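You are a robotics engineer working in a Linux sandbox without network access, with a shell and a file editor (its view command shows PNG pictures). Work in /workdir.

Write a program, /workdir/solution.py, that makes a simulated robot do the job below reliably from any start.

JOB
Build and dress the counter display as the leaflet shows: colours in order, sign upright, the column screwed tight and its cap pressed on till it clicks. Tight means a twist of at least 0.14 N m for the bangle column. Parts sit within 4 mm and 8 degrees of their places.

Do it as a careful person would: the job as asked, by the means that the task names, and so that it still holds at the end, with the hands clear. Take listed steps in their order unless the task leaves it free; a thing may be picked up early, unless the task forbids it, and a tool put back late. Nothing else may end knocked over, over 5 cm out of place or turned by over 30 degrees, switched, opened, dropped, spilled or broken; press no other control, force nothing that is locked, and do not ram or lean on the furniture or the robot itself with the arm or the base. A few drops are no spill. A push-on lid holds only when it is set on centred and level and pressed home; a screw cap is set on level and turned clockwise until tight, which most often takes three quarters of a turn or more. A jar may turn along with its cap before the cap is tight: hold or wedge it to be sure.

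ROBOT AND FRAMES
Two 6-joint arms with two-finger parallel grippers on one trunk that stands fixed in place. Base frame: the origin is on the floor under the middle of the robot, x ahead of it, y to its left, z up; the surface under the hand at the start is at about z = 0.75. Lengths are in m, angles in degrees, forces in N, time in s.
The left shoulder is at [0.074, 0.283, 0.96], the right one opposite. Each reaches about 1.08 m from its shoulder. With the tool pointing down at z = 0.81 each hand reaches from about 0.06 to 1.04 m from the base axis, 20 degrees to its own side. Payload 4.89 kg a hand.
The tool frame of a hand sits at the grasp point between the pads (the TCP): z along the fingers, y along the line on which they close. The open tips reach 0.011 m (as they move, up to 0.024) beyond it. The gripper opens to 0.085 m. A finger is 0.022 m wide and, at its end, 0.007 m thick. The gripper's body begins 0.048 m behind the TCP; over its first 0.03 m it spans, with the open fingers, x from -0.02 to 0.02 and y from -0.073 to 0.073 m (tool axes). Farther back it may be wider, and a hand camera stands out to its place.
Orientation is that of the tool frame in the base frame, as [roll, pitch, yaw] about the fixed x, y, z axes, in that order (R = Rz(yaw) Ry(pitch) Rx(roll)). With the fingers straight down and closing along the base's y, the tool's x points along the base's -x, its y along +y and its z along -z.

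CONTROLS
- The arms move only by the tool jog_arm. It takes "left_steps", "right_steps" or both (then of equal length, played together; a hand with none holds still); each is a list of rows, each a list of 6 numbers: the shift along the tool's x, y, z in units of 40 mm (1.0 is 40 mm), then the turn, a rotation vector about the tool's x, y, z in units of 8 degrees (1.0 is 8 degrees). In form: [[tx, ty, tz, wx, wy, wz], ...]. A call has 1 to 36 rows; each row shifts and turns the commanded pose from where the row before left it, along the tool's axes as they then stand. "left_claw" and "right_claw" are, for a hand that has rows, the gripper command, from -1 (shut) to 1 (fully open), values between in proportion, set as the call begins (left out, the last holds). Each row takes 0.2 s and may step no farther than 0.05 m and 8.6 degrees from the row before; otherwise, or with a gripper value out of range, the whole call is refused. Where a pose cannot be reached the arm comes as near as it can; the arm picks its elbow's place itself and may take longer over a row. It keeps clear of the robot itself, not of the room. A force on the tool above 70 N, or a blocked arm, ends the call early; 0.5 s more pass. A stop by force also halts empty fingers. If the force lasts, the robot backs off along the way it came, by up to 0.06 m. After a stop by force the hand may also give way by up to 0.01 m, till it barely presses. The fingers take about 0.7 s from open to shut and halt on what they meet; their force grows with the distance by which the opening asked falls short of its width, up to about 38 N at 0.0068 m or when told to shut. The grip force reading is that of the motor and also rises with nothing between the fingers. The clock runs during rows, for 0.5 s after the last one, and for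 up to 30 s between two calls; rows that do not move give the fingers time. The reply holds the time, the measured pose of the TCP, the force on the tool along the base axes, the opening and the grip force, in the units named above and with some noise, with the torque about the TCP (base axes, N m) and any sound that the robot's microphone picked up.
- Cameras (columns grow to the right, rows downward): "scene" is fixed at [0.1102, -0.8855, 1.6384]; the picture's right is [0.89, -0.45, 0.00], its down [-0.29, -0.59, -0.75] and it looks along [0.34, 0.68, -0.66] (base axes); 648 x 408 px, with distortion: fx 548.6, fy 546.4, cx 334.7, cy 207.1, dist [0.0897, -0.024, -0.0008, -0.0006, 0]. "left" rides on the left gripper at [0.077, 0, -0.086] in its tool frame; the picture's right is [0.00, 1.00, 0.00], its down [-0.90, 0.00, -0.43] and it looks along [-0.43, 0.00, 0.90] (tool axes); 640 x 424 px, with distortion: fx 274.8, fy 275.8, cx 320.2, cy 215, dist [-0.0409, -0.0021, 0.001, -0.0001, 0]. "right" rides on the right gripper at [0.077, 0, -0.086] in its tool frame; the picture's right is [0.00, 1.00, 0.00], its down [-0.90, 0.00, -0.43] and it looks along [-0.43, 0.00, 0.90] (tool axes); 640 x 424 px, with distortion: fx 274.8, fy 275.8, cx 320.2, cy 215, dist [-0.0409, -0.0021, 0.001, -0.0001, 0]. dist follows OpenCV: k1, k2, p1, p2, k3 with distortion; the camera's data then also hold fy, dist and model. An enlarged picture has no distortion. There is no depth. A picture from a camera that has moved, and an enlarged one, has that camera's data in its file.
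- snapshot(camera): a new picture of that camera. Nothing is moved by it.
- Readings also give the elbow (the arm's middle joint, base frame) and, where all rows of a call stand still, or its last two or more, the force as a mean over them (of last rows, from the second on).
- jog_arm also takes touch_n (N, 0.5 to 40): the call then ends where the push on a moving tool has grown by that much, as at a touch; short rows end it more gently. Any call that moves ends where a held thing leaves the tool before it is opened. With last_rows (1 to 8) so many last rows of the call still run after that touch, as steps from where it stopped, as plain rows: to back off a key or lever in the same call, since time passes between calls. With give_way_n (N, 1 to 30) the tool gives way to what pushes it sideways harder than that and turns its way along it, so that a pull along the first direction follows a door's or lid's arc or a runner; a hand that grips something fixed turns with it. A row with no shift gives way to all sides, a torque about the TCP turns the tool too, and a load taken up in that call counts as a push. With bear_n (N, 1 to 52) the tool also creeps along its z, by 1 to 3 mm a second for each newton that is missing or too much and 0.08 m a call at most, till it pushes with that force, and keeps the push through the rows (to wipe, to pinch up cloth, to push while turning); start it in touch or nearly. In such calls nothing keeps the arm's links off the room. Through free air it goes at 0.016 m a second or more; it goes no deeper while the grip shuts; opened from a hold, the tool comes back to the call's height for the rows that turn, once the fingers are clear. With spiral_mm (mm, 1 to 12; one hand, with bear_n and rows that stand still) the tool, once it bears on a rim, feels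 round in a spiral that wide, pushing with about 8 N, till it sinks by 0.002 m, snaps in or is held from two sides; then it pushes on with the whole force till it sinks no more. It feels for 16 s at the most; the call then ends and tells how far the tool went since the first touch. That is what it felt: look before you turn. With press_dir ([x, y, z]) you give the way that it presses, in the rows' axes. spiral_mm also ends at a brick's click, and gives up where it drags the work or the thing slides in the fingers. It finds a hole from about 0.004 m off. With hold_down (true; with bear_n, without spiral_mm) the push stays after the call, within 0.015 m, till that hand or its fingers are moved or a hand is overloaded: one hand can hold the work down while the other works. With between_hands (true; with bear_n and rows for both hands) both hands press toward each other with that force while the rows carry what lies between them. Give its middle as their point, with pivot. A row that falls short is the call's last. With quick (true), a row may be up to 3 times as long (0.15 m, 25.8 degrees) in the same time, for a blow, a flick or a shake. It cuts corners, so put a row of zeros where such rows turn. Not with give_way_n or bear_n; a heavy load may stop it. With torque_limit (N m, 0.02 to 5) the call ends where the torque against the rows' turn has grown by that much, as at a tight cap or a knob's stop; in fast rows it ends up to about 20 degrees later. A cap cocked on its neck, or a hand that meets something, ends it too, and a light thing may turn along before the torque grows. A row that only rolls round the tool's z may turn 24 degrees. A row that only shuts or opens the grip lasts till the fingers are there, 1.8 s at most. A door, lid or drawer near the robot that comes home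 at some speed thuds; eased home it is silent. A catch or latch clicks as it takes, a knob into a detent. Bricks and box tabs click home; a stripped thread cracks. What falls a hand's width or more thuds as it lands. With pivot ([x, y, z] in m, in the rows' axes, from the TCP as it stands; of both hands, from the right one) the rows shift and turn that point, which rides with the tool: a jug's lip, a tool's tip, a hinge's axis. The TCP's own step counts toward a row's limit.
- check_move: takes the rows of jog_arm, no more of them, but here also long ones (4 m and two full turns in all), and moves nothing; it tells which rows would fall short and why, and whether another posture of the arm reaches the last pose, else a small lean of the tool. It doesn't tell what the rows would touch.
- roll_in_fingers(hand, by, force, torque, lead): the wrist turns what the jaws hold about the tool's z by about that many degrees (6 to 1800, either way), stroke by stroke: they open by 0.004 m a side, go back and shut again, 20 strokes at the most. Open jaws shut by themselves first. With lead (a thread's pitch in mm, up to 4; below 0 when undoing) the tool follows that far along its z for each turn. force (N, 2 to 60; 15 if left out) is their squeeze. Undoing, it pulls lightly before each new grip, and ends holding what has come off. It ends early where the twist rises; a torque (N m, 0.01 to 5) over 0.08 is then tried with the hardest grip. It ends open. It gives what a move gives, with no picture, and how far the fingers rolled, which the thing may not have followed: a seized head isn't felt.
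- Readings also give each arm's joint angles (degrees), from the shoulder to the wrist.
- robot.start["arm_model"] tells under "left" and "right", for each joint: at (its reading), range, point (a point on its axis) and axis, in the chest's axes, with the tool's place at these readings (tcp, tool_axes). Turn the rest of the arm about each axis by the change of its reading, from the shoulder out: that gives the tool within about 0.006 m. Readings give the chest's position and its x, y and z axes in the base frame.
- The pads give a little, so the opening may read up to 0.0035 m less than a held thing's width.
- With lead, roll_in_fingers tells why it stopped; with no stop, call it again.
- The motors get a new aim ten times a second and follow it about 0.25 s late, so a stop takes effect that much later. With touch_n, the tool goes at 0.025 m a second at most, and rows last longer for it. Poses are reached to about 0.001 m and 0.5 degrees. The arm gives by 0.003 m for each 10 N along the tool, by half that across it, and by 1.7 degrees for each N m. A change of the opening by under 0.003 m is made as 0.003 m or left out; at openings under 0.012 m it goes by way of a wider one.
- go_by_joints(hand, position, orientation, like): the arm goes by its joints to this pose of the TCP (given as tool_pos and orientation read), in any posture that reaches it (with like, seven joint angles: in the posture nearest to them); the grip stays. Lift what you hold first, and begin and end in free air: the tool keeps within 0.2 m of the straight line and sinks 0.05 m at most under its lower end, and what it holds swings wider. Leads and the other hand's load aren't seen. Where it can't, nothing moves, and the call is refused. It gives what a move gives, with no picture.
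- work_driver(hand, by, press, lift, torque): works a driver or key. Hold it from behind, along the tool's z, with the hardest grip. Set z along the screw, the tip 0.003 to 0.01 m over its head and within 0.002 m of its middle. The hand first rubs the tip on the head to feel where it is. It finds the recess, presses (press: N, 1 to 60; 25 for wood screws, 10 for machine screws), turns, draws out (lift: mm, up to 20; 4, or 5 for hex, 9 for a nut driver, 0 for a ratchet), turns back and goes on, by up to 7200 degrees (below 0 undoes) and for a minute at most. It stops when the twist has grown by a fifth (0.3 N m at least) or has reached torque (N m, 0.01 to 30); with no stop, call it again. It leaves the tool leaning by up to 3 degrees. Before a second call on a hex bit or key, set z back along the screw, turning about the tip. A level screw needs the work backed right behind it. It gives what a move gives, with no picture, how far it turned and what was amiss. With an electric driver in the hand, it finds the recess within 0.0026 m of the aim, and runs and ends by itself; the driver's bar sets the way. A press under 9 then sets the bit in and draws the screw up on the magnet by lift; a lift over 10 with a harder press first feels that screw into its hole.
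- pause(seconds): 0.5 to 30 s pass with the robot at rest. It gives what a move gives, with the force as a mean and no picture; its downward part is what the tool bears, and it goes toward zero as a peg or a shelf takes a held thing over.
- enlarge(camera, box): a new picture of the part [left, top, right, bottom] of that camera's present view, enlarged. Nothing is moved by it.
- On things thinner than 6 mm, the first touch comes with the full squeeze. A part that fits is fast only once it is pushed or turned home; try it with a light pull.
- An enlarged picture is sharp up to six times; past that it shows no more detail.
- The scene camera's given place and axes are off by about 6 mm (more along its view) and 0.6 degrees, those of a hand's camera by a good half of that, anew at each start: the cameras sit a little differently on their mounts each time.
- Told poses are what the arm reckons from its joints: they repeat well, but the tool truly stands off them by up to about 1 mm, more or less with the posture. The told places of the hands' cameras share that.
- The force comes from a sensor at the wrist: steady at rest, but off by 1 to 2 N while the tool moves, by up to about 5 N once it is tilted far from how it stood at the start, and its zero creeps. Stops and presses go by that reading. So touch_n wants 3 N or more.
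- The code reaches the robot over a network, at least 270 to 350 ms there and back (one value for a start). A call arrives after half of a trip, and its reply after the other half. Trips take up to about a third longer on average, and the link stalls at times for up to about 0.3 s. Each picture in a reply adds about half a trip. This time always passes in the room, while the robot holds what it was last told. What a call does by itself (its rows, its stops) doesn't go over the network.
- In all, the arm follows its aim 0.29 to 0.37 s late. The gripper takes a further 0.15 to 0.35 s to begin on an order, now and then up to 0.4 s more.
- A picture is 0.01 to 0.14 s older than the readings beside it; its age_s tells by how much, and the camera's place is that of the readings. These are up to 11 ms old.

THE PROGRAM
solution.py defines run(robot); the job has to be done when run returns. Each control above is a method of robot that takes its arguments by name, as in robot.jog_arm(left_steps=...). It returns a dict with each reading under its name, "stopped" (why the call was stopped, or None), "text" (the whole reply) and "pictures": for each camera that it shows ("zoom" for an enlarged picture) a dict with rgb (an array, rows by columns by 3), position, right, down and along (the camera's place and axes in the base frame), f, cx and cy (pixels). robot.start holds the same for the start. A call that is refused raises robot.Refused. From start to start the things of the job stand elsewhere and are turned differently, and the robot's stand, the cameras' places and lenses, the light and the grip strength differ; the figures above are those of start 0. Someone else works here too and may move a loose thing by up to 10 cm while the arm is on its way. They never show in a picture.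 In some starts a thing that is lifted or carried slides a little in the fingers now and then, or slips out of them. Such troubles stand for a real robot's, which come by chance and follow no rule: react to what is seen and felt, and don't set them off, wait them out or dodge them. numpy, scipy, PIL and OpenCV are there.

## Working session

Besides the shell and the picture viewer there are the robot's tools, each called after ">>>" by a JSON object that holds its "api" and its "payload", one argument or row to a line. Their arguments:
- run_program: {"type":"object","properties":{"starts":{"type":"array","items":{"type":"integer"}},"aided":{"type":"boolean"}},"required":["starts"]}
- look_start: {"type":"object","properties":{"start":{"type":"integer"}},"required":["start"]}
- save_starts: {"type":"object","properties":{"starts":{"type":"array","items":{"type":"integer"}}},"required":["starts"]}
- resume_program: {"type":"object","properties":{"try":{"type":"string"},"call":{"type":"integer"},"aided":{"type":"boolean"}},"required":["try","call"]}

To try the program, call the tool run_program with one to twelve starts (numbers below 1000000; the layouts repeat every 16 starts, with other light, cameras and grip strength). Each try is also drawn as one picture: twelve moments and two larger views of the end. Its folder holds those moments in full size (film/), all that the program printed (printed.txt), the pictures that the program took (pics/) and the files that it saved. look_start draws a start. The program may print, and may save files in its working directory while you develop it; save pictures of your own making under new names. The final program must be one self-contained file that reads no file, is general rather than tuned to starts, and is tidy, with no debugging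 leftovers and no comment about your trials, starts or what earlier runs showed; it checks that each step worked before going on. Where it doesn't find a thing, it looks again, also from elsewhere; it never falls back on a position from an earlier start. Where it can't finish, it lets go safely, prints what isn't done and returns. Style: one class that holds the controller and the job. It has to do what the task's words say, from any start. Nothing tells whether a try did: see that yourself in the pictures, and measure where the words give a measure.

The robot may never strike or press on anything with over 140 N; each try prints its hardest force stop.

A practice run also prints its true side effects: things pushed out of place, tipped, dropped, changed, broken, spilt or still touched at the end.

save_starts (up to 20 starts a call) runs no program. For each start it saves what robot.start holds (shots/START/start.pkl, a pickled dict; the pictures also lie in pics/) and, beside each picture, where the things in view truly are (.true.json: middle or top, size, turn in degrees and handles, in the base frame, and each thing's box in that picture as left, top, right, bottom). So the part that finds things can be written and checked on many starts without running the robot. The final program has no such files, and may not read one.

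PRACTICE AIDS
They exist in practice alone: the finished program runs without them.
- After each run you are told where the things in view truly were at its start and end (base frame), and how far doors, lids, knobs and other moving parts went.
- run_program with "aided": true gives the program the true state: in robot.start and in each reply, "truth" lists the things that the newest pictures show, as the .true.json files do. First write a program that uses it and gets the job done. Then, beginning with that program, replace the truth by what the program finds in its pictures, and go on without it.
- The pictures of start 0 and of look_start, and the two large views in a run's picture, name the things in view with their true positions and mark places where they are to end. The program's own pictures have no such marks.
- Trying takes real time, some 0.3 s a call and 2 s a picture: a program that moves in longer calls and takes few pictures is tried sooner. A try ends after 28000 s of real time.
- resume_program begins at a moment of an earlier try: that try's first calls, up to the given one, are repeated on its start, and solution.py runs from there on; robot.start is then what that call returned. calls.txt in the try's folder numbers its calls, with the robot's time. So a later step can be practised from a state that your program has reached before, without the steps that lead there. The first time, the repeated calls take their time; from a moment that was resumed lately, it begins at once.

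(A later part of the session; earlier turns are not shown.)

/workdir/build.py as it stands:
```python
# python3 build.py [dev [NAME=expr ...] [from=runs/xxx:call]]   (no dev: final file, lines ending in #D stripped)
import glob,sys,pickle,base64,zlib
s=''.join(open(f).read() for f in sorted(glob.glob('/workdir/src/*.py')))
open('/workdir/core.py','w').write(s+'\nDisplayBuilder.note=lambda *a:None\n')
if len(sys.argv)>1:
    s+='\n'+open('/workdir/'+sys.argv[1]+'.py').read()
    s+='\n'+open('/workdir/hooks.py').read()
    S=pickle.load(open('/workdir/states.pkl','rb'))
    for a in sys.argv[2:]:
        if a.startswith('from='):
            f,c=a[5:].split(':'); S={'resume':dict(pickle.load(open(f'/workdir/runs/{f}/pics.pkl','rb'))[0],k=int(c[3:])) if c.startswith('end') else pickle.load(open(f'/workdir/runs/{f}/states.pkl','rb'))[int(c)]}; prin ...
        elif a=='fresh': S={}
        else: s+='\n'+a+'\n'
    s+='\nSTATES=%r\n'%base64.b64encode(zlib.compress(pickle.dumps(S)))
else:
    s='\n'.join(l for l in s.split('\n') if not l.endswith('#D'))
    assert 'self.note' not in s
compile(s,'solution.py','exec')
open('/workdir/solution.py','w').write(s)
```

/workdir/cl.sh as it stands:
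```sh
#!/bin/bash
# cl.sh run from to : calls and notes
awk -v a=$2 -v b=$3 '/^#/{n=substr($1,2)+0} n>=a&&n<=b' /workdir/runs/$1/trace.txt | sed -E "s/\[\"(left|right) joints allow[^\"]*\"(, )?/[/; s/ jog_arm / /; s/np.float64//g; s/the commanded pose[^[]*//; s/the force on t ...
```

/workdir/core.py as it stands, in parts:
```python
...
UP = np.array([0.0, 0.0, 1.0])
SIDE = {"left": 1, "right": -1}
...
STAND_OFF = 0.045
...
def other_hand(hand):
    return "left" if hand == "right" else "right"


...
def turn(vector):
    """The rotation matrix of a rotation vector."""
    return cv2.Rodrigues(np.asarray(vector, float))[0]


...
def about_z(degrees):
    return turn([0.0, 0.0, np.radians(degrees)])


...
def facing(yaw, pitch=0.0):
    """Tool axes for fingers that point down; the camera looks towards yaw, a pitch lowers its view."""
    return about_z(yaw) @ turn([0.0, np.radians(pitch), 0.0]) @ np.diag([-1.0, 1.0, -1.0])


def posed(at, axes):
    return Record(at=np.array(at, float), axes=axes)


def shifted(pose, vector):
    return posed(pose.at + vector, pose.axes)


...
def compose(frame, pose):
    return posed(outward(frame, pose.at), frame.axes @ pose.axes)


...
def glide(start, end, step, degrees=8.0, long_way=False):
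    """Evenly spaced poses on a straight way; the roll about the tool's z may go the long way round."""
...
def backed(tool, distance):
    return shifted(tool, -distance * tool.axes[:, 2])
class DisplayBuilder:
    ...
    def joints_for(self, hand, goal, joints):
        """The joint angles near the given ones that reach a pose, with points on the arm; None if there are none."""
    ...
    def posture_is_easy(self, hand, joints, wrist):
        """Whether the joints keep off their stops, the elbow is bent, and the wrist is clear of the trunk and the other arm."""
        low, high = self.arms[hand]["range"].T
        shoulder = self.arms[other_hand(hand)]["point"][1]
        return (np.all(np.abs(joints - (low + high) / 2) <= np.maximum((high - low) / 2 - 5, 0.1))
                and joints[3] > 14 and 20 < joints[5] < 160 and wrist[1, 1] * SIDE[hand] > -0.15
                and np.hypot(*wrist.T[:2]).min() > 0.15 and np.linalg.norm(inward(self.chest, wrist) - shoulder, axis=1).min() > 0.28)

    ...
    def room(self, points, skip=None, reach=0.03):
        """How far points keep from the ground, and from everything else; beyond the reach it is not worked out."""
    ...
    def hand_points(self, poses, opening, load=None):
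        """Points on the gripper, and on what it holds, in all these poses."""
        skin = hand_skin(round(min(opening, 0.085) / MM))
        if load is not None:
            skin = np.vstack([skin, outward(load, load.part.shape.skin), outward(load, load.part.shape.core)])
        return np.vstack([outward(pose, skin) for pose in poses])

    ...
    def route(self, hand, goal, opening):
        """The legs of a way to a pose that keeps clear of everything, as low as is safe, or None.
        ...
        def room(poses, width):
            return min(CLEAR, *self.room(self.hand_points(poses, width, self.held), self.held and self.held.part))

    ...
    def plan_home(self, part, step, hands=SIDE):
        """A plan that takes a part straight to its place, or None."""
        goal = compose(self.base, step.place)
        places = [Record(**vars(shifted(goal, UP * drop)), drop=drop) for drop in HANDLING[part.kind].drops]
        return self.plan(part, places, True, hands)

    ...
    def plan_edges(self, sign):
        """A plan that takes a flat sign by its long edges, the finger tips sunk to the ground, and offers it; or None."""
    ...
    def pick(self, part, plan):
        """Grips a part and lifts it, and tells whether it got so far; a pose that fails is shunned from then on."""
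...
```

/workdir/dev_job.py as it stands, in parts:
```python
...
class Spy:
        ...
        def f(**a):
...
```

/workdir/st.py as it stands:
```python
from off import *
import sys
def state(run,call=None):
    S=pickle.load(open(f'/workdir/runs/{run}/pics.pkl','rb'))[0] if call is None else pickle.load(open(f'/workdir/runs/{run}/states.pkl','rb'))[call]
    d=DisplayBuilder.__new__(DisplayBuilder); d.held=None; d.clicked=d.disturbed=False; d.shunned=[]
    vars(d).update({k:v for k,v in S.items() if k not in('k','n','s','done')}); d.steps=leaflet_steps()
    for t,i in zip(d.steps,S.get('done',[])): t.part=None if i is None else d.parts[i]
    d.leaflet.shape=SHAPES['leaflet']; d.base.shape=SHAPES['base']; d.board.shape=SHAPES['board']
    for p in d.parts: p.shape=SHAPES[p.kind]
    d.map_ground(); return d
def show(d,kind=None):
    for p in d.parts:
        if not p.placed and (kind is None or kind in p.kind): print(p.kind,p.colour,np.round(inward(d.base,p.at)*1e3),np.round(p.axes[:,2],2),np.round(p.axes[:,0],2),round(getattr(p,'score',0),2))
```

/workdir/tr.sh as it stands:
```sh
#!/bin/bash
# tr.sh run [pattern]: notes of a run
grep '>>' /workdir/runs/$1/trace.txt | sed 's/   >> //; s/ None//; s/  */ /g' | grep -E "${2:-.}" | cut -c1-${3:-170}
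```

View /workdir/runs/030_start36/film.png

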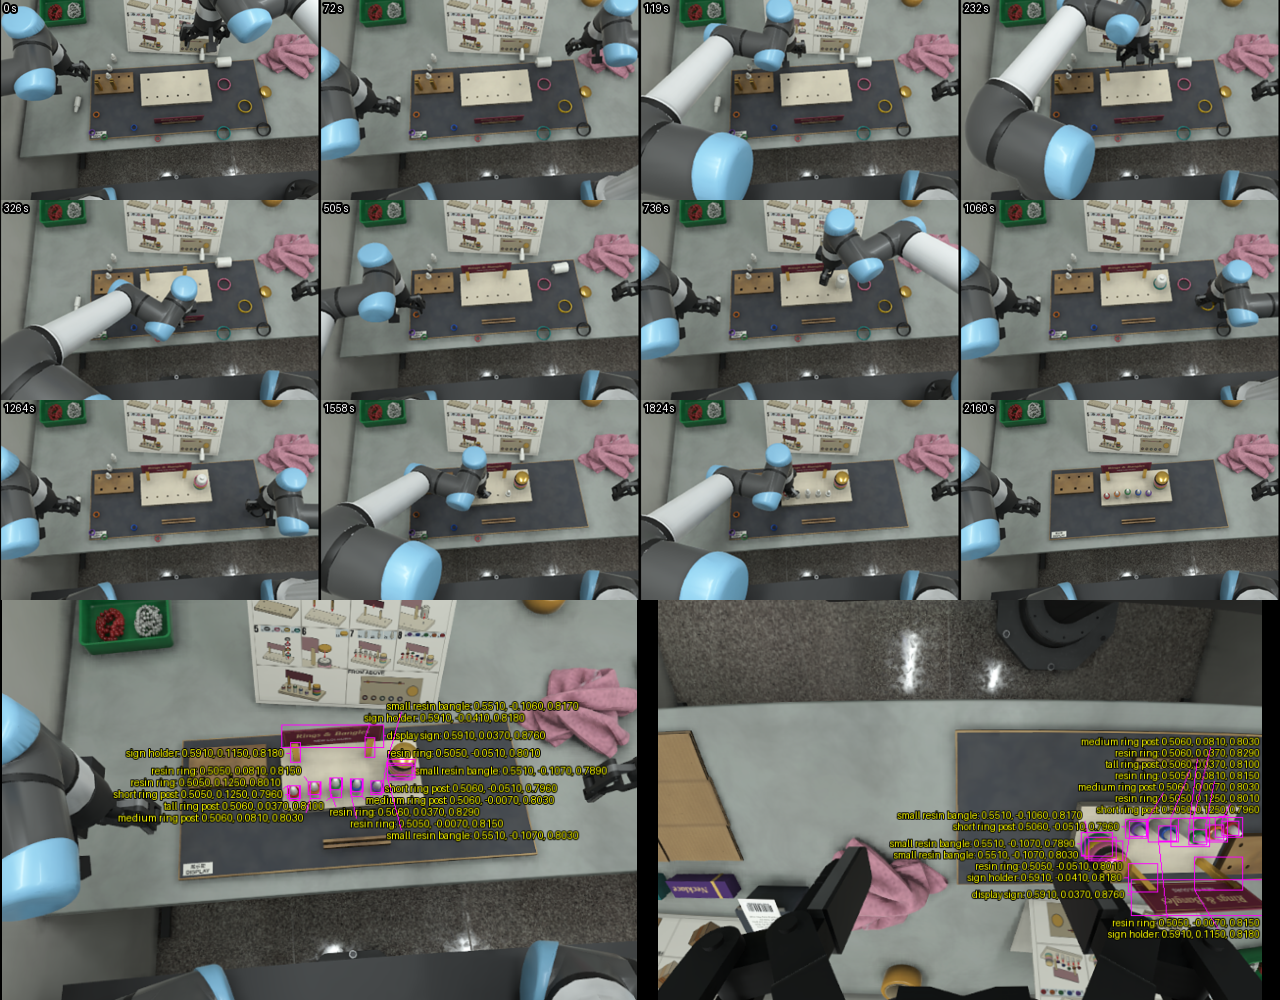

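```bash
cd /workdir; export OMP_NUM_THREADS=1 OPENBLAS_NUM_THREADS=1; python3 build.py dev_job fresh VERBOSE=False UNTIL=3 'CHAOS=dict(sign=1)'
```

```text
(no output)
```

>>> {"api": "run_program", "payload": {
  "starts": [38,39,40,41,42,43],
  "aided": true
}}

```text
start 38: the program ran to its end; ended at 1628 s after 635 calls; force stops 0; side effects: none; picture: runs/031_start38/film.png
truly, at the start (base frame, m): short ring post middle [0.691, 0.199, 0.761], turned 94.0 degrees; resin ring middle [0.525, 0.388, 0.767], turned 76.0 degrees; medium ring post middle [0.615, 0.251, 0.797], turned -90.0 degrees; resin ring middle [0.366, 0.4, 0.767], turned -15.0 degrees; tall ring post middle [0.442, 0.44, 0.79], turned -171.0 degrees; resin ring middle [0.433, 0.37, 0.767], turned 18.0 degrees; medium ring post middle [0.685, 0.292, 0.766], turned -29.0 degrees; resin ring middle [0.36, 0.339, 0.767], turned 173.0 degrees; short ring post middle [0.56, 0.251, 0.79], turned -90.0 degrees; resin ring middle [0.35, 0.121, 0.767], turned 160.0 degrees; sign holder middle [0.56, 0.37, 0.812], turned -90.0 degrees; sign holder middle [0.56, 0.31, 0.812], turned -90.0 degrees; display sign middle [0.395, 0.05, 0.794], turned -90.0 degrees; small resin bangle middle [0.515, -0.305, 0.769], turned 92.0 degrees; small resin bangle middle [0.368, -0.167, 0.769], turned -108.0 degrees; small resin bangle middle [0.335, -0.073, 0.766], turned -3.0 degrees
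truly, at the end (base frame, m): short ring post middle [0.691, 0.199, 0.761], turned 94.0 degrees; resin ring middle [0.525, 0.388, 0.767], turned 76.0 degrees; medium ring post middle [0.615, 0.251, 0.797], turned -90.0 degrees; tall ring post middle [0.442, 0.44, 0.79], turned -171.0 degrees; resin ring middle [0.433, 0.37, 0.767], turned 18.0 degrees; medium ring post middle [0.685, 0.292, 0.766], turned -29.0 degrees; resin ring middle [0.36, 0.339, 0.767], turned 173.0 degrees; short ring post middle [0.56, 0.251, 0.79], turned -90.0 degrees; resin ring middle [0.35, 0.121, 0.767], turned 160.0 degrees; sign holder middle [0.596, 0.007, 0.82], turned -90.0 degrees; sign holder middle [0.59, 0.165, 0.818], turned -90.0 degrees; display sign middle [0.498, 0.038, 0.805], turned -5.0 degrees; small resin bangle middle [0.515, -0.305, 0.769], turned 92.0 degrees; small resin bangle middle [0.368, -0.167, 0.769], turned -108.0 degrees; small resin bangle middle [0.335, -0.073, 0.766], turned -3.0 degrees; small resin bangle middle [0.547, -0.163, 0.769], turned 109.0 degrees
FAIL 1 the gold holder is not to be found
calls 635 cpu 669 time 1627.4

start 39: the program ran to its end; ended at 2733 s after 964 calls; force stops 0; side effects: none; picture: runs/031_start39/film.png
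truly, at the start (base frame, m): short ring post middle [0.807, 0.164, 0.788], turned -167.0 degrees; resin ring middle [0.561, 0.304, 0.767], turned -13.0 degrees; medium ring post middle [0.8, 0.225, 0.795], turned -107.0 degrees; resin ring middle [0.605, 0.258, 0.767], turned 48.0 degrees; tall ring post middle [0.58, 0.35, 0.802], turned 68.0 degrees; resin ring middle [0.47, 0.156, 0.755], turned 24.0 degrees; medium ring post middle [0.865, 0.278, 0.783], turned -153.0 degrees; resin ring middle [0.489, -0.082, 0.763], turned 114.0 degrees; short ring post middle [0.799, 0.091, 0.788], turned 11.0 degrees; resin ring middle [0.693, 0.385, 0.755], turned -88.0 degrees; sign holder middle [0.71, 0.32, 0.812], turned -90.0 degrees; sign holder middle [0.71, 0.26, 0.812], turned -90.0 degrees; display sign middle [0.545, 0.0, 0.794], turned -90.0 degrees; small resin bangle middle [0.5, -0.225, 0.769], turned 95.0 degrees; small resin bangle middle [0.575, -0.215, 0.769], turned -90.0 degrees; small resin bangle middle [0.517, -0.359, 0.769], turned 84.0 degrees
truly, at the end (base frame, m): short ring post middle [0.807, 0.164, 0.788], turned -167.0 degrees; resin ring middle [0.561, 0.304, 0.767], turned -13.0 degrees; medium ring post middle [0.8, 0.225, 0.795], turned -107.0 degrees; resin ring middle [0.605, 0.258, 0.767], turned 48.0 degrees; tall ring post middle [0.58, 0.35, 0.802], turned 68.0 degrees; resin ring middle [0.463, 0.164, 0.755], turned 38.0 degrees; medium ring post middle [0.865, 0.278, 0.783], turned -153.0 degrees; resin ring middle [0.488, -0.082, 0.762], turned 118.0 degrees; short ring post middle [0.799, 0.091, 0.788], turned 11.0 degrees; resin ring middle [0.693, 0.385, 0.755], turned -88.0 degrees; sign holder middle [0.675, -0.057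, 0.818], turned 90.0 degrees; sign holder middle [0.675, 0.1, 0.818], turned 90.0 degrees; display sign middle [0.675, 0.023, 0.876], turned 90.0 degrees; small resin bangle middle [0.5, -0.225, 0.769], turned 95.0 degrees; small resin bangle middle [0.575, -0.215, 0.769], turned -90.0 degrees; small resin bangle middle [0.513, -0.363, 0.767], turned 86.0 degrees
ENOUGH
calls 964 cpu 880 time 2732.4

start 40: the program ran to its end; ended at 569 s after 222 calls; force stops 0; side effects: none; picture: runs/031_start40/film.png
truly, at the start (base frame, m): short ring post middle [0.599, 0.013, 0.788], turned 76.0 degrees; resin ring middle [0.426, 0.233, 0.767], turned 176.0 degrees; medium ring post middle [0.657, 0.215, 0.783], turned 89.0 degrees; resin ring middle [0.27, 0.136, 0.755], turned 86.0 degrees; tall ring post middle [0.38, 0.102, 0.802], turned -157.0 degrees; resin ring middle [0.443, 0.315, 0.767], turned 23.0 degrees; medium ring post middle [0.635, 0.156, 0.766], turned 106.0 degrees; short ring post middle [0.62, 0.113, 0.776], turned -8.0 degrees; resin ring middle [0.362, 0.302, 0.767], turned -70.0 degrees; sign holder middle [0.51, 0.27, 0.812], turned -90.0 degrees; sign holder middle [0.51, 0.21, 0.812], turned -90.0 degrees; display sign middle [0.345, -0.05, 0.794], turned -90.0 degrees; small resin bangle middle [0.442, -0.367, 0.769], turned 123.0 degrees; small resin bangle middle [0.49, -0.257, 0.769], turned -155.0 degrees; small resin bangle middle [0.328, -0.423, 0.768], turned -86.0 degrees; small resin bangle middle [0.287, -0.303, 0.766], turned -72.0 degrees
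truly, at the end (base frame, m): short ring post middle [0.599, 0.013, 0.788], turned 76.0 degrees; resin ring middle [0.426, 0.233, 0.767], turned 176.0 degrees; medium ring post middle [0.657, 0.215, 0.783], turned 89.0 degrees; resin ring middle [0.27, 0.136, 0.755], turned 86.0 degrees; tall ring post middle [0.38, 0.102, 0.802], turned -157.0 degrees; resin ring middle [0.443, 0.315, 0.767], turned 22.0 degrees; medium ring post middle [0.635, 0.156, 0.766], turned 106.0 degrees; resin ring middle [0.288, 0.255, 0.762], turned 165.0 degrees; short ring post middle [0.62, 0.113, 0.776], turned -8.0 degrees; resin ring middle [0.362, 0.302, 0.767], turned -70.0 degrees; sign holder middle [0.54, -0.091, 0.818], turned -90.0 degrees; sign holder middle [0.541, 0.065, 0.818], turned -90.0 degrees; display sign middle [0.54, -0.014, 0.876], turned -90.0 degrees; small resin bangle middle [0.442, -0.367, 0.769], turned 123.0 degrees; small resin bangle middle [0.49, -0.257, 0.769], turned -155.0 degrees; small resin bangle middle [0.328, -0.423, 0.768], turned -86.0 degrees
ENOUGH
calls 222 cpu 183 time 568.9

start 41: the program ran to its end; ended at 792 s after 299 calls; force stops 0; side effects: none; picture: runs/031_start41/film.png
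truly, at the start (base frame, m): short ring post middle [0.704, 0.098, 0.788], turned -95.0 degrees; resin ring middle [0.387, -0.008, 0.762], turned 86.0 degrees; medium ring post middle [0.72, -0.015, 0.783], turned -18.0 degrees; resin ring middle [0.567, 0.179, 0.767], turned 57.0 degrees; tall ring post middle [0.457, 0.212, 0.802], turned 150.0 degrees; resin ring middle [0.389, 0.238, 0.763], turned 56.0 degrees; medium ring post middle [0.665, 0.194, 0.797], turned -90.0 degrees; resin ring middle [0.536, 0.246, 0.767], turned 178.0 degrees; short ring post middle [0.712, 0.172, 0.788], turned -114.0 degrees; resin ring middle [0.721, 0.307, 0.763], turned -103.0 degrees; sign holder middle [0.61, 0.27, 0.812], turned -90.0 degrees; sign holder middle [0.61, 0.21, 0.812], turned -90.0 degrees; display sign middle [0.445, -0.05, 0.794], turned -90.0 degrees; small resin bangle middle [0.632, -0.385, 0.769], turned 141.0 degrees; small resin bangle middle [0.388, -0.157, 0.767], turned -170.0 degrees; small resin bangle middle [0.468, -0.319, 0.769], turned 81.0 degrees
truly, at the end (base frame, m): short ring post middle [0.704, 0.098, 0.788], turned -95.0 degrees; resin ring middle [0.387, -0.008, 0.762], turned 86.0 degrees; medium ring post middle [0.72, -0.015, 0.783], turned -18.0 degrees; resin ring middle [0.567, 0.179, 0.767], turned 57.0 degrees; tall ring post middle [0.457, 0.212, 0.802], turned 150.0 degrees; resin ring middle [0.389, 0.238, 0.763], turned 56.0 degrees; medium ring post middle [0.665, 0.194, 0.797], turned -90.0 degrees; resin ring middle [0.536, 0.246, 0.767], turned 178.0 degrees; short ring post middle [0.712, 0.172, 0.788], turned -114.0 degrees; resin ring middle [0.721, 0.307, 0.763], turned -103.0 degrees; sign holder middle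 [0.64, -0.091, 0.818], turned -90.0 degrees; sign holder middle [0.64, 0.065, 0.818], turned -89.0 degrees; display sign middle [0.64, -0.014, 0.876], turned -90.0 degrees; small resin bangle middle [0.632, -0.385, 0.769], turned 141.0 degrees; small resin bangle middle [0.388, -0.157, 0.767], turned -170.0 degrees; small resin bangle middle [0.468, -0.319, 0.769], turned 81.0 degrees
ENOUGH
calls 299 cpu 266 time 790.7

start 42: the program ran to its end; ended at 2266 s after 813 calls; force stops 0; side effects: none; picture: runs/031_start42/film.png
truly, at the start (base frame, m): short ring post middle [0.712, 0.242, 0.788], turned 111.0 degrees; resin ring middle [0.45, 0.306, 0.767], turned -116.0 degrees; medium ring post middle [0.665, 0.201, 0.797], turned -90.0 degrees; resin ring middle [0.4, 0.328, 0.767], turned 54.0 degrees; tall ring post middle [0.572, 0.186, 0.802], turned 101.0 degrees; resin ring middle [0.496, 0.314, 0.767], turned -15.0 degrees; medium ring post middle [0.707, 0.285, 0.795], turned 106.0 degrees; resin ring middle [0.449, 0.156, 0.767], turned 151.0 degrees; short ring post middle [0.721, 0.148, 0.776], turned -10.0 degrees; resin ring middle [0.631, 0.376, 0.763], turned 48.0 degrees; sign holder middle [0.61, 0.32, 0.812], turned -90.0 degrees; sign holder middle [0.61, 0.26, 0.812], turned -90.0 degrees; display sign middle [0.445, 0.0, 0.794], turned -90.0 degrees; small resin bangle middle [0.533, -0.384, 0.765], turned -141.0 degrees; small resin bangle middle [0.401, -0.226, 0.769], turned -92.0 degrees; small resin bangle middle [0.43, -0.34, 0.769], turned -155.0 degrees
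truly, at the end (base frame, m): short ring post middle [0.712, 0.242, 0.788], turned 111.0 degrees; resin ring middle [0.45, 0.306, 0.767], turned -116.0 degrees; medium ring post middle [0.665, 0.201, 0.797], turned -90.0 degrees; resin ring middle [0.4, 0.328, 0.767], turned 54.0 degrees; tall ring post middle [0.572, 0.186, 0.802], turned 101.0 degrees; medium ring post middle [0.707, 0.285, 0.795], turned 106.0 degrees; resin ring middle [0.449, 0.156, 0.767], turned 151.0 degrees; short ring post middle [0.721, 0.148, 0.776], turned -10.0 degrees; sign holder middle [0.64, -0.041, 0.818], turned -90.0 degrees; sign holder middle [0.64, 0.115, 0.818], turned -90.0 degrees; display sign middle [0.64, 0.037, 0.876], turned 90.0 degrees; small resin bangle middle [0.533, -0.384, 0.765], turned -141.0 degrees; small resin bangle middle [0.401, -0.226, 0.769], turned -92.0 degrees; small resin bangle middle [0.43, -0.34, 0.769], turned -155.0 degrees; small resin bangle middle [0.586, -0.217, 0.769], turned 3.0 degrees; bangle column middle [0.698, -0.224, 0.784], turned 54.0 degrees
ENOUGH
calls 813 cpu 806 time 2265.4

start 43: the program ran to its end; ended at 951 s after 397 calls; force stops 3, the hardest at 89 N; side effects: display ring orange on the floor; display sign on the floor; display bangle yellow on the floor; display bangle pink on the floor; picture: runs/031_start43/film.png
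truly, at the start (base frame, m): short ring post middle [0.713, 0.295, 0.776], turned -123.0 degrees; resin ring middle [0.493, 0.403, 0.767], turned 31.0 degrees; medium ring post middle [0.703, 0.219, 0.761], turned -83.0 degrees; resin ring middle [0.324, 0.155, 0.755], turned 6.0 degrees; tall ring post middle [0.511, 0.236, 0.802], turned 34.0 degrees; resin ring middle [0.448, 0.4, 0.767], turned -95.0 degrees; medium ring post middle [0.655, 0.311, 0.795], turned 48.0 degrees; resin ring middle [0.331, 0.043, 0.755], turned 57.0 degrees; short ring post middle [0.652, 0.062, 0.788], turned -126.0 degrees; resin ring middle [0.387, 0.372, 0.767], turned 165.0 degrees; sign holder middle [0.56, 0.37, 0.812], turned -90.0 degrees; sign holder middle [0.56, 0.31, 0.812], turned -90.0 degrees; display sign middle [0.395, 0.05, 0.794], turned -90.0 degrees; small resin bangle middle [0.458, -0.304, 0.769], turned -140.0 degrees; small resin bangle middle [0.331, -0.187, 0.765], turned -164.0 degrees; small resin bangle middle [0.357, -0.332, 0.764], turned 2.0 degrees
truly, at the end (base frame, m): short ring post middle [0.713, 0.295, 0.776], turned -123.0 degrees; resin ring middle [0.394, 0.391, 0.767], turned 31.0 degrees; medium ring post middle [0.703, 0.219, 0.761], turned -83.0 degrees; resin ring middle [0.325, 0.173, 0.005], turned -56.0 degrees; tall ring post middle [0.419, 0.256, 0.779], turned -83.0 degrees; resin ring middle [0.349, 0.388, 0.767], turned -95.0 degrees; medium ring post middle [0.636, 0.303, 0.762], turned 98.0 degrees; short ring post middle [0.613, 0.054, 0.761], turned -75.0 degrees; resin ring middle [0.289, 0.359, 0.767], turned 165.0 degrees; sign holder middle [0.299, -0.026, 0.786], turned -89.0 degrees; sign holder middle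 [0.255, 0.123, 0.769], turned -97.0 degrees; small resin bangle middle [0.367, -0.316, 0.769], turned -139.0 degrees; small resin bangle middle [0.391, -0.175, 0.769], turned -167.0 degrees; bangle column middle [0.478, -0.19, 0.785], turned -43.0 degrees; column cap middle [0.536, -0.303, 0.77], turned -143.0 degrees; pink t-shirt middle [0.675, -0.488, 0.776], its own corners (two of the hem, then the upper outer ends) [[0.62, -0.511, 0.756], [0.645, -0.464, 0.752], [0.684, -0.522, 0.751], [0.673, -0.342, 0.757]], the middle of its top edge [0.714, -0.45, 0.752], 20% lying open
FAIL 0 the gold holder is not to be found
calls 397 cpu 326 time 950.7
```

```bash
cd /workdir; ./tr.sh 031_start43 . 150 | sed -n '/step 2/,$p' | grep -v "^fits\|^holes" | head -30; grep -n "force on the tool\|blocked" runs/031_start43/trace.txt | grep -v "changed by as much" | cut -c1-260
```

```text
==== step 2 sign wine call 119
inspect sign wine s0.89 tilt0.2 moved[-0.25 0.38 -0.65] err[ 0. -0.21 -0.35] t0
ink 0.651
off [-195. -36.4 -80.8] 0.0
plan ('left', True, 0, 0.0, 0.4, 12, 12, 0.0)
last sign wine s0.82 tilt0.0 moved[-0.14 -0. 0. ] err[-0.14 -0.22 0.3 ] t0
CHAOS drop 12 16 [ 45. 37. 152.]
truth sign ([0.59, 0.087, 0.877], 0, -90.0) at 136
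held sign wine s0.35 tilt0.0 [ 0.06 -0. -0. ] 0.0 [0.82]
seat [ 0.9 -0.1 33.4]
seat [ 1. -0.2 33.7]
seat [-0.2 0.8 33.7]
seat [-0.9 -0.3 34. ]
seat [ 0.3 0.7 34.2]
seat [-0.8 -0.8 33.6]
seat [ 0.5 0.4 33.6]
seat [ 1.5 0.3 34.3]
seat [-0.8 0.5 33.7]
seat [-0.2 -1.9 33.9]
seat [-0.7 1.9 33.6]
seat [-1.2 -0.8 33.7]
seat [ 1.2 -0.7 33.7]
again
held sign wine s0.37 tilt0.4 [ 0.06 -0. -0. ] 0.0 [0.62]
seat [ 0.5 0. 33.6]
seat [ 0.9 -0.1 33.6]
seat [-0. 0.4 33.6]
seat [-1. -0.5 33.5]
seat [ 0.5 1.3 33.6]
seat [-0.2 -0.1 33.7]
263:#229 jog_arm left 14 {} p=[0.4031, 0.0484, 0.9114] F=[7.6, 0.5, 2.2] M=[-0.1, -0.76, 0.02] w=0.0048 g=40.4 stopped in row 11 (left hand): the force on the tool passed its limit at 89 N (the readings are from after the ['heard: thud, thud, thud, thud', 'sto
266:#231 jog_arm left 8 {} p=[0.4016, 0.0469, 0.9051] F=[0.4, 0.2, 2.6] M=[0.02, 0.05, -0.01] w=0.003 g=38.7 stopped in row 5 (left hand): the force on the tool passed its limit at 77 N (the readings are from after the  ['stops so far: 2, the hardest at 89 N']
269:#233 jog_arm left 8 {} p=[0.398, 0.0478, 0.8941] F=[0.7, 0.3, 2.3] M=[-0.11, 0.08, -0.03] w=0.003 g=38.8 stopped in row 5 (left hand): the force on the tool passed its limit at 70 N (the readings are from after the  ['stops so far: 3, the hardest at 89 N']
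```

```bash
cd /workdir; for s in 38 39 42; do echo "--- $s"; ./tr.sh 031_start$s . 135 | sed -n '/step 2/,$p' | grep -v "^fits\|^holes\|^seat\|^ink\|^off\|^last\|^push\|^advance\|^base 0\.[5-9]" | awk '!/^inspect.*s0\.[5-9]/' | head -42; done
```

```text
--- 38
==== step 2 sign wine call 121
plan ('left', True, 0, 0.0, 0.4, 12, 12, 0.0)
CHAOS drop 10 16 [-10. 26. 151.]
again
truth sign ([0.545, 0.085, 0.783], 90, -90.0) at 142
lost
==== review - - - call 142
inspect holder gold s0.48 tilt0.0 moved[ 0.47 -0.06 -0.01] err[0.36 0.07 0.15] t0
stock 19 [('gold', 'holder', 0.48), ('orange', 'ring', 0.49), ('white', 'short post', 0.48), ('white', 'tall post', 0.43)]
plan
put back
==== review - - - call 209
truth sign ([0.545, 0.093, 0.783], 90, -90.0) at 211
stock 19 [('orange', 'ring', 0.47), ('white', 'short post', 0.48), ('white', 'medium post', 0.46), ('white', 'tall post', 0.45)]
plan
put back
==== review - - - call 276
truth sign ([0.544, 0.085, 0.783], 90, -90.0) at 278
stock 19 [('orange', 'ring', 0.49), ('white', 'medium post', 0.47), ('white', 'tall post', 0.46), ('white', 'short post', 0.46)]
plan
handover left 2.0
no way
put back
==== review - - - call 346
truth sign ([0.544, 0.086, 0.783], 90, -90.0) at 349
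stock 19 [('white', 'medium post', 0.48), ('white', 'tall post', 0.47), ('white', 'short post', 0.47)]
plan
drag [-25. -0. 0.] [-8. 32. 26.]
truth sign ([0.519, 0.086, 0.783], 90, -90.0) at 412
plan
handover left 2.0
no way
put back
==== review - - - call 428
truth sign ([0.497, 0.04, 0.808], 64, -4.0) at 431
inspect holder gold s0.36 tilt5.4 moved[ 4.61 -0.58 7.14] err[0.49 0.55 6.3 ] t5
undone holder gold
stock 18 [('purple', 'ring', 0.5), ('gold', 'holder', 0.3), ('white', 'tall post', 0.48), ('white', 'short post', 0.47), ('white', 'med
==== step 1 holder gold call 482
inspect holder gold s0.45 tilt5.2 moved[ 1.81 -0.48 -1.04] err[-0.16 0.88 -0.16] t5
plan ('right', True, 0, 0.0, 0.2, 12, 12, 0.0)
blocked
--- 39
==== step 2 sign wine call 124
plan ('left', True, 0, 0.0, 0.4, 12, 12, 0.0)
CHAOS drop 13 16 [ 46. 37. 151.]
truth sign ([0.74, 0.035, 0.876], 0, -90.0) at 142
held sign wine s0.61 tilt0.0 [-0.02 0. -0. ] 0.0 [0.91]
again
held sign wine s0.63 tilt0.0 [-0.06 0. 0. ] 0.0 [0.69]
spiral [ 1.1 1.5 34.4]
again
truth sign ([0.74, 0.035, 0.877], 0, -89.0) at 204
held sign wine s0.63 tilt0.3 [-0.05 0. 0. ] 0.0 [0.51]
spiral [ 1. 2.7 34.5]
again
again
truth sign ([0.58, -0.005, 0.788], 93, -90.0) at 240
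base 0.35 [ -7.61 -15.64 0. ] 0.02
base 0.34 [ -7.71 -15.6 0. ] 0.04
base 0.33 [ -7.59 -15.4 0. ] 0.01
base wide 0.58 [-64.36 -15.23 0. ] 0.15
lost
==== review - - - call 244
inspect holder gold s0.41 tilt89.1 moved[-22.07 -13.77 -29.17] err[10.15 1.28 -0.25] t90
undone holder gold
inspect holder gold s0.40 tilt89.3 moved[-18.05 -10.46 -28.87] err[10.32 1.59 0.06] t90
undone holder gold
stock 19 [('black', 'bangle', 0.47), ('blue', 'ring', 0.42), ('gold', 'holder', 0.43), ('gold', 'holder', 0.33)]
==== step 0 holder gold call 301
plan ('left', False, 90, 3.2, 3.3, 12, 12, 0.0)
truth sign ([0.476, 0.118, 0.779], 94, -98.0) at 315
held holder gold s0.45 tilt90.0 err[ 1.81 -0.04 -0.13] t90 [-1.3 0. -0. ] 0.0 [0.66 0.54 0.5 0.48 0.54 0.41 0.41 0.49]
truth sign ([0.441, 0.117, 0.757], 101, -101.0) at 322
inspect holder gold s0.43 tilt82.5 moved[-22.85 -4.27 5.23] err[10.46 -0.23 1.01] t97
plan ('left', True, 45, 2.5, 4.5, 9, 10, 0.0)
truth sign ([0.631, 0.207, 0.778], 88, 143.0) at 337
held holder gold s0.39 tilt0.2 err[ 0.34 -0.08 -0.19] t1 [0.34 0. 0. ] 0.0 [0.8 0.56 0.48 0.2 0.56 0.39 0.19 0.37]
==== step 1 holder gold call 350
inspect holder gold s0.00 tilt91.6 moved[0.61 0.98 1.21]
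inspect holder gold s0.04 tilt79.3 moved[-3.39 2.19 1.94]
plan ('left', False, 90, 3.2, 3.8, 10, 12, 0.0)
truth sign ([0.648, 0.162, 0.777], 102, 161.0) at 426
held holder gold s0.43 tilt89.9 err[-0.35 -0.76 0.03] t89 [0.44 0. 0. ] 0.0 [0.72 0.52 0.52 0.58 0.51 0.46 0.55 0.53]
truth sign ([0.648, 0.163, 0.777], 102, 161.0) at 433
--- 42
==== step 2 sign wine call 119
plan ('left', True, 0, 0.0, 0.5, 8, 12, 0.0)
CHAOS drop 10 16 [-10. 26. 151.]
again
truth sign ([0.594, 0.02, 0.783], 90, -90.0) at 140
lost
==== review - - - call 144
stock 19 [('purple', 'ring', 0.47)]
plan
handover left 1.8
no way
put back
==== review - - - call 214
truth sign ([0.594, 0.021, 0.783], 90, -90.0) at 217
stock 19 [('purple', 'ring', 0.49), ('white', 'short post', 0.49)]
plan
handover left 1.8
no way
put back
==== review - - - call 286
truth sign ([0.595, 0.022, 0.783], 90, -90.0) at 289
inspect holder gold s0.48 tilt0.0 moved[-1.23 -0.44 -0.01] err[ 0.22 -0.56 -0.37] t0
stock 19 [('gold', 'holder', 0.48), ('purple', 'ring', 0.49), ('white', 'short post', 0.48)]
plan
handover left 1.8
no way
put back
==== review - - - call 358
inspect holder gold s0.49 tilt0.0 moved[-1. -0.42 0. ] err[ 0.45 -0.54 -0.36] t0
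stock 19 [('gold', 'holder', 0.49), ('purple', 'ring', 0.45), ('white', 'short post', 0.48)]
plan
handover left 1.8
no way
put back
==== review - - - call 430
truth sign ([0.595, 0.023, 0.783], 90, -90.0) at 433
stock 19 [('purple', 'ring', 0.49), ('white', 'short post', 0.49)]
plan
handover left 1.8
no way
put back
==== review - - - call 503
```

```bash
cd /workdir; export OMP_NUM_THREADS=1 OPENBLAS_NUM_THREADS=1; ./tr.sh 031_start42 "^advance" | head -3; ./tr.sh 031_start38 "^advance" | head -3; ./cl.sh 031_start38 200 209 170; ./cl.sh 031_start42 205 214 170
```

```text
advance call 89
advance call 115
advance call 194
advance call 89
advance call 117
advance call 192
#200 left 21 {c0.73} p=[0.5455,0.1348,0.8473] F=[0.2,-0.2,0.4] M=[0.03,0.01,0.01] w=0.074 g=0.0
   >> last sign wine s0.91 tilt90.0 moved[ 0.31 -0.26 -0.  ] err[0.32 0.12 0.3 ] t90
#202 left 7 {touch_n: 6} p=[0.5457,0.1348,0.8141] F=[0.0,-0.4,0.4] M=[0.06,-0.03,0.02] w=0.074 g=0.0
#203 left 9 {touch_n: 6} p=[0.5452,0.135,0.8025] F=[0.0,-0.2,0.4] M=[0.05,-0.05,0.0] w=0.074 g=0.1
#204 left 7 {touch_n: 4} p=[0.5455,0.1351,0.7968] F=[0.0,-0.2,1.1] M=[0.06,0.01,0.01] w=0.074 g=0.6 row 7 : TOUCH;
#205 left 3 {c0.28} p=[0.545,0.1347,0.7997] F=[-2.8,0.6,8.3] M=[-0.11,0.18,0.02] w=0.0651 g=22.8
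#206 left 18 {touch_n: 10} p=[0.5454,0.1344,0.8264] F=[0.0,0.2,-0.5] M=[0.0,-0.03,0.0] w=0.0651 g=22.5
#207 left 22 p=[0.5454,0.1342,0.9138] F=[-0.1,-0.1,-0.1] M=[0.02,-0.06,0.0] w=0.0551 g=0.1 row 4 : the held thing left the tool;
   >> put back
#208 left 3 {c0.73} p=[0.5454,0.1343,0.9134] F=[0.1,-0.1,-0.1] M=[0.0,-0.01,0.0] w=0.074 g=0.0
#209 left 8 p=[0.5454,0.1345,0.9589] F=[0.1,0.0,-0.2] M=[0.02,-0.01,-0.01] w=0.074 g=0.0
   >> ==== review - - - call 209
#205 left 9 {touch_n: 6} p=[0.5943,0.0691,0.8025] F=[-0.1,-0.2,-0.4] M=[0.01,0.0,0.0] w=0.0741 g=0.0
#206 left 7 {touch_n: 4} p=[0.5945,0.0692,0.7972] F=[0.1,0.2,0.9] M=[-0.02,0.0,-0.01] w=0.0741 g=0.3 row 6 : TOUCH;
#207 left 3 {c0.28} p=[0.5946,0.069,0.8002] F=[-0.9,0.2,6.6] M=[0.03,0.12,-0.04] w=0.0651 g=38.2
#208 left 18 {touch_n: 10} p=[0.5943,0.0692,0.827] F=[0.0,-0.1,-1.1] M=[0.03,0.02,-0.02] w=0.0651 g=38.5
#209 left 22 p=[0.595,0.013,0.9353] F=[-0.7,-1.3,-0.4] M=[0.05,-0.05,0.14] w=0.0649 g=38.6
   >> handover left 1.8
   >> no way
#210 right 1 {c1.0} p=[0.3497,-0.3589,1.1003] F=[0.3,0.6,0.5] M=[-0.08,0.05,0.0] w=0.0851 g=0.2
   >> put back
#211 left 22 p=[0.5946,0.07,0.8221] F=[-0.2,0.4,-0.5] M=[-0.06,-0.01,0.01] w=0.0649 g=38.2
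#212 left 13 {touch_n: 6} p=[0.5944,0.0702,0.8024] F=[-0.1,-0.3,-0.3] M=[0.05,0.01,0.01] w=0.0649 g=39.0
#213 left 3 {c0.73} p=[0.5945,0.0701,0.8025] F=[0.3,-0.2,0.0] M=[0.02,0.07,0.0] w=0.0741 g=0.0
#214 left 8 p=[0.5944,0.0701,0.8477] F=[0.3,0.1,-0.7] M=[-0.01,0.06,-0.02] w=0.0741 g=0.0
   >> ==== review - - - call 214
```

```bash
cd /workdir; export OMP_NUM_THREADS=1 OPENBLAS_NUM_THREADS=1; python3 build.py; for r in 031_start38 031_start42 023_start25; do grep -o "w=0.00[23][0-9]* g=[0-9.]*" runs/$r/trace.txt | head -1;  done; cat > t_x.py <<'E'
from st import *
d=state('031_start42',194); p=[p for p in d.parts if p.kind=='sign'][0]
for hand in SIDE:
  for bx in (0.445,0.545,0.695):
    for by in (-0.05,0.05):
        out=[]
        for roll in (90,-90):
            ax=turn([0,np.pi/2,0])@about_z(roll)
            g=posed([bx+0.045-0.018,by+0.037,0.876],ax)
            j=d.arms[hand]['at']; 
            for q in glide(posed(g.at+[0,0,0.1],facing(0)),g,0.05): 
                if j is not None: j,pts=d.joints_for(hand,q,j)
            out.append(None if j is None else (np.round(j).astype(int).tolist(),round(pts[:,2].min(),3),bool(d.posture_is_easy(hand,j,pts[:3]))))
        print(hand,bx,by,out[0])
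print(d.arms['left']['range'].tolist())
E
python3 t_x.py
```

```text
w=0.0033 g=19.7
w=0.0028 g=37.9
w=0.003 g=18.0
left 0.445 -0.05 ([52, 62, 0, 108, 260, 142, -90], np.float64(0.776), True)
left 0.445 0.05 ([42, 61, 0, 122, 273, 132, -90], np.float64(0.776), False)
left 0.545 -0.05 ([43, 63, 0, 100, 253, 133, -90], np.float64(0.776), True)
left 0.545 0.05 ([33, 61, 0, 114, 265, 123, -90], np.float64(0.776), True)
left 0.695 -0.05 ([33, 68, 0, 82, 240, 123, -90], np.float64(0.776), True)
left 0.695 0.05 ([24, 64, 0, 95, 250, 114, -90], np.float64(0.776), True)
right 0.445 -0.05 ([50, 61, 0, 112, 263, 140, 90], np.float64(0.776), True)
right 0.445 0.05 ([57, 64, 0, 96, 250, 147, 90], np.float64(0.776), True)
right 0.545 -0.05 ([41, 62, 0, 104, 256, 131, 90], np.float64(0.776), True)
right 0.545 0.05 ([48, 66, 0, 88, 244, 138, 90], np.float64(0.776), True)
right 0.695 -0.05 ([31, 67, 0, 86, 243, 121, 90], np.float64(0.776), True)
right 0.695 0.05 ([39, 73, 0, 70, 232, 129, 90], np.float64(0.776), True)
[[-170.0, 170.0], [-95.0, 112.0], [0.0, 0.0], [2.0, 164.0], [-66.0, 273.0], [-170.0, 170.0], [-175.0, 175.0]]
```

```bash
cd /workdir; export OMP_NUM_THREADS=1 OPENBLAS_NUM_THREADS=1; cat > t_x.py <<'E'
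from st import *
d=state('031_start42',194); p=[p for p in d.parts if p.kind=='sign'][0]; step=d.steps[2]
e=d.plan_edges(p); print(e.hand,e.grip.at); taker=other_hand(e.hand)
vars(p).update(vars(compose(e.offer,e.grip)))
d.aim[taker]=posed([0.35,0.36*SIDE[taker],1.1],facing(0)); j,_=d.joints_for(taker,d.aim[taker],d.arms[taker]['at']); d.readings[taker+'_joint angles']=j; d.readings[taker+'_opening']=0.085
plan=d.plan_home(p,step,[taker]); g=backed(plan.pick.tool,STAND_OFF); print(g.at,g.axes,plan.pick.opening)
print(d.room(d.hand_points([g],plan.pick.opening)))
L=d.route(taker,g,plan.pick.opening); print(L and [len(l) for l in L])
jj=j
for q in glide(d.aim[taker],g,0.045):
    jj,pts=d.joints_for(taker,q,jj); print(np.round(jj),d.posture_is_easy(taker,jj,pts[:3]))
E
python3 t_x.py | tail -22
```

```text
left [0.05   0.     0.0183]
[ 0.5452 -0.0349  0.9564] [[-1.     -0.0011 -0.0011]
 [-0.0016  0.7071  0.7071]
 [ 0.      0.7071 -0.7071]] 0.020999999999999998
(np.float64(0.17680989177468331), np.float64(0.009200000000114731))
None
[-12. -29.   0. 119.  90.  86. -12.] True
[ -8. -25.   0. 120.  94.  81.  -8.] True
[ -6. -21.   0. 120.  98.  77.  -6.] True
[ -3. -16.   0. 120. 103.  72.  -3.] True
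[ -1. -12.   0. 120. 108.  67.  -1.] True
[  2.  -7.   0. 120. 114.  63.   2.] True
[  4.  -1.   0. 119. 120.  59.   4.] True
[  6.   4.   0. 118. 126.  54.   7.] True
[  7.  10.   0. 117. 133.  50.  10.] True
[  9.  16.   0. 115. 140.  46.  13.] True
```

```bash
cd /workdir; ./cl.sh 031_start38 420 429 170; ls runs/031_start38/film | head -20; python3 - <<'E'
import cv2,glob,numpy as np
F=sorted(glob.glob('/workdir/runs/031_start38/pics/*.png')); F=[f for f in F if 431<=int(f.split('/')[-1][:3])<=436][:2]; print(F)
cv2.imwrite('/workdir/v/b.png',np.hstack([cv2.resize(cv2.imread(f),(560,371)) for f in F]))
E
```

```text
#420 left 7 {touch_n: 6} p=[0.5183,0.0364,0.8141] F=[-0.1,-0.2,0.5] M=[0.05,-0.05,0.01] w=0.0744 g=0.1
#421 left 9 {touch_n: 6} p=[0.5182,0.0361,0.803] F=[-0.3,-0.2,0.6] M=[0.03,-0.06,0.0] w=0.0744 g=0.0
#422 left 7 {touch_n: 4} p=[0.5183,0.0363,0.7967] F=[-0.5,-0.2,1.3] M=[0.07,-0.06,0.01] w=0.0744 g=0.7 row 7 : TOUCH;
#423 left 3 {c0.28} p=[0.5189,0.0359,0.7996] F=[0.4,0.2,6.5] M=[0.0,-0.03,-0.02] w=0.0648 g=24.2
#424 left 18 {touch_n: 10} p=[0.5186,0.0359,0.8268] F=[-0.5,-0.3,-0.4] M=[0.05,-0.11,0.02] w=0.0648 g=24.2
#425 left 18 p=[0.5446,0.0634,0.9353] F=[-3.3,1.7,0.3] M=[-0.1,-0.27,0.33] w=0.0648 g=24.2
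   >> handover left 2.0
   >> no way
#426 right 1 {c1.0} p=[0.3508,-0.3599,1.1003] F=[0.0,0.0,-0.1] M=[-0.01,-0.01,0.02] w=0.0851 g=0.1
   >> put back
#427 left 3 {c0.73} p=[0.5445,0.0633,0.9353] F=[-3.1,1.7,0.4] M=[-0.12,-0.24,0.31] w=0.074 g=0.2
#428 left 8 p=[0.5443,0.0945,0.9662] F=[-2.5,1.6,0.6] M=[-0.14,-0.19,0.23] w=0.074 g=0.0
   >> ==== review - - - call 428
#429 left 3 p=[0.544,0.0947,1.0229] F=[-3.1,2.1,0.5] M=[-0.18,-0.23,0.33] w=0.074 g=0.1
00_0s.png
01_52s.png
02_100s.png
03_172s.png
04_247s.png
05_349s.png
06_502s.png
07_720s.png
08_1027s.png
09_1204s.png
10_1416s.png
11_1628s.png
['/workdir/runs/031_start38/pics/431_right.png', '/workdir/runs/031_start38/pics/433_right.png']
```

View /workdir/v/b.png

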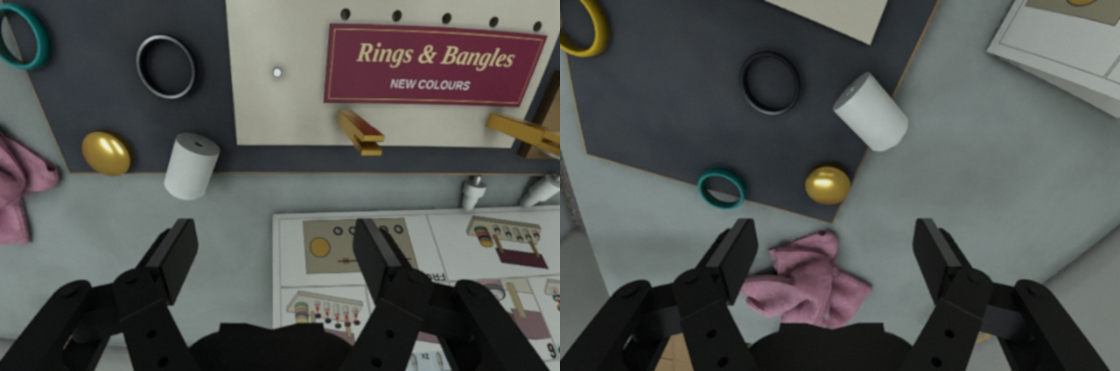

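```bash
cd /workdir; export OMP_NUM_THREADS=1 OPENBLAS_NUM_THREADS=1; ./tr.sh 031_start38 "^advance" | tr '\n' ' '; cat > t_x.py <<'E'
from st import *
d=state('031_start38',409); p=[p for p in d.parts if p.kind=='sign'][0]; step=d.steps[2]
p.at=np.array([0.519,0.086,0.7833])
e=d.plan_edges(p); print(e.hand,e.grip.at,e.pick.tool.at,e.pick.tool.axes[:,0],e.offer.axes[:,0]); h=e.hand
def setp(pose,j=None):
    d.aim[h]=pose; j,_=d.joints_for(h,pose,d.arms[h]['at'] if j is None else j); d.readings[h+'_joint angles']=j; return j
d.held=Record(**vars(e.grip),part=p); d.readings[h+'_opening']=0.0648
j=setp(shifted(e.pick.tool,UP*0.03)); print(j)
L=d.route(h,e.offer,0.0648); print([len(l) for l in L])
for q in sum(L,[]): j,_=d.joints_for(h,q,j)
print(j); setp(e.offer,j); g=shifted(e.pick.tool,UP*0.02)
print(d.room(d.hand_points([g],0.0648,d.held),p))
L=d.route(h,g,0.0648); print(L and [len(l) for l in L])
E
python3 t_x.py
```

```text
advance call 89 advance call 117 advance call 192 advance call 258 advance call 325 advance call 397 advance call 409 advance call 539 left [0.05   0.     0.0183] [0.5192 0.036  0.8016] [-0.0044  1.      0.    ] [-1.     -0.0017 -0.    ]
[ 26.9556  27.1598   0.     105.2426 132.4107  89.9951 -62.7922]
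[3, 14, 0]
[  6.0069  16.3554   0.     117.5724 140.0025  45.3202   8.6001]
(np.float64(0.019839437729019416), np.float64(0.006659095174493443))
[0, 14, 4]
```

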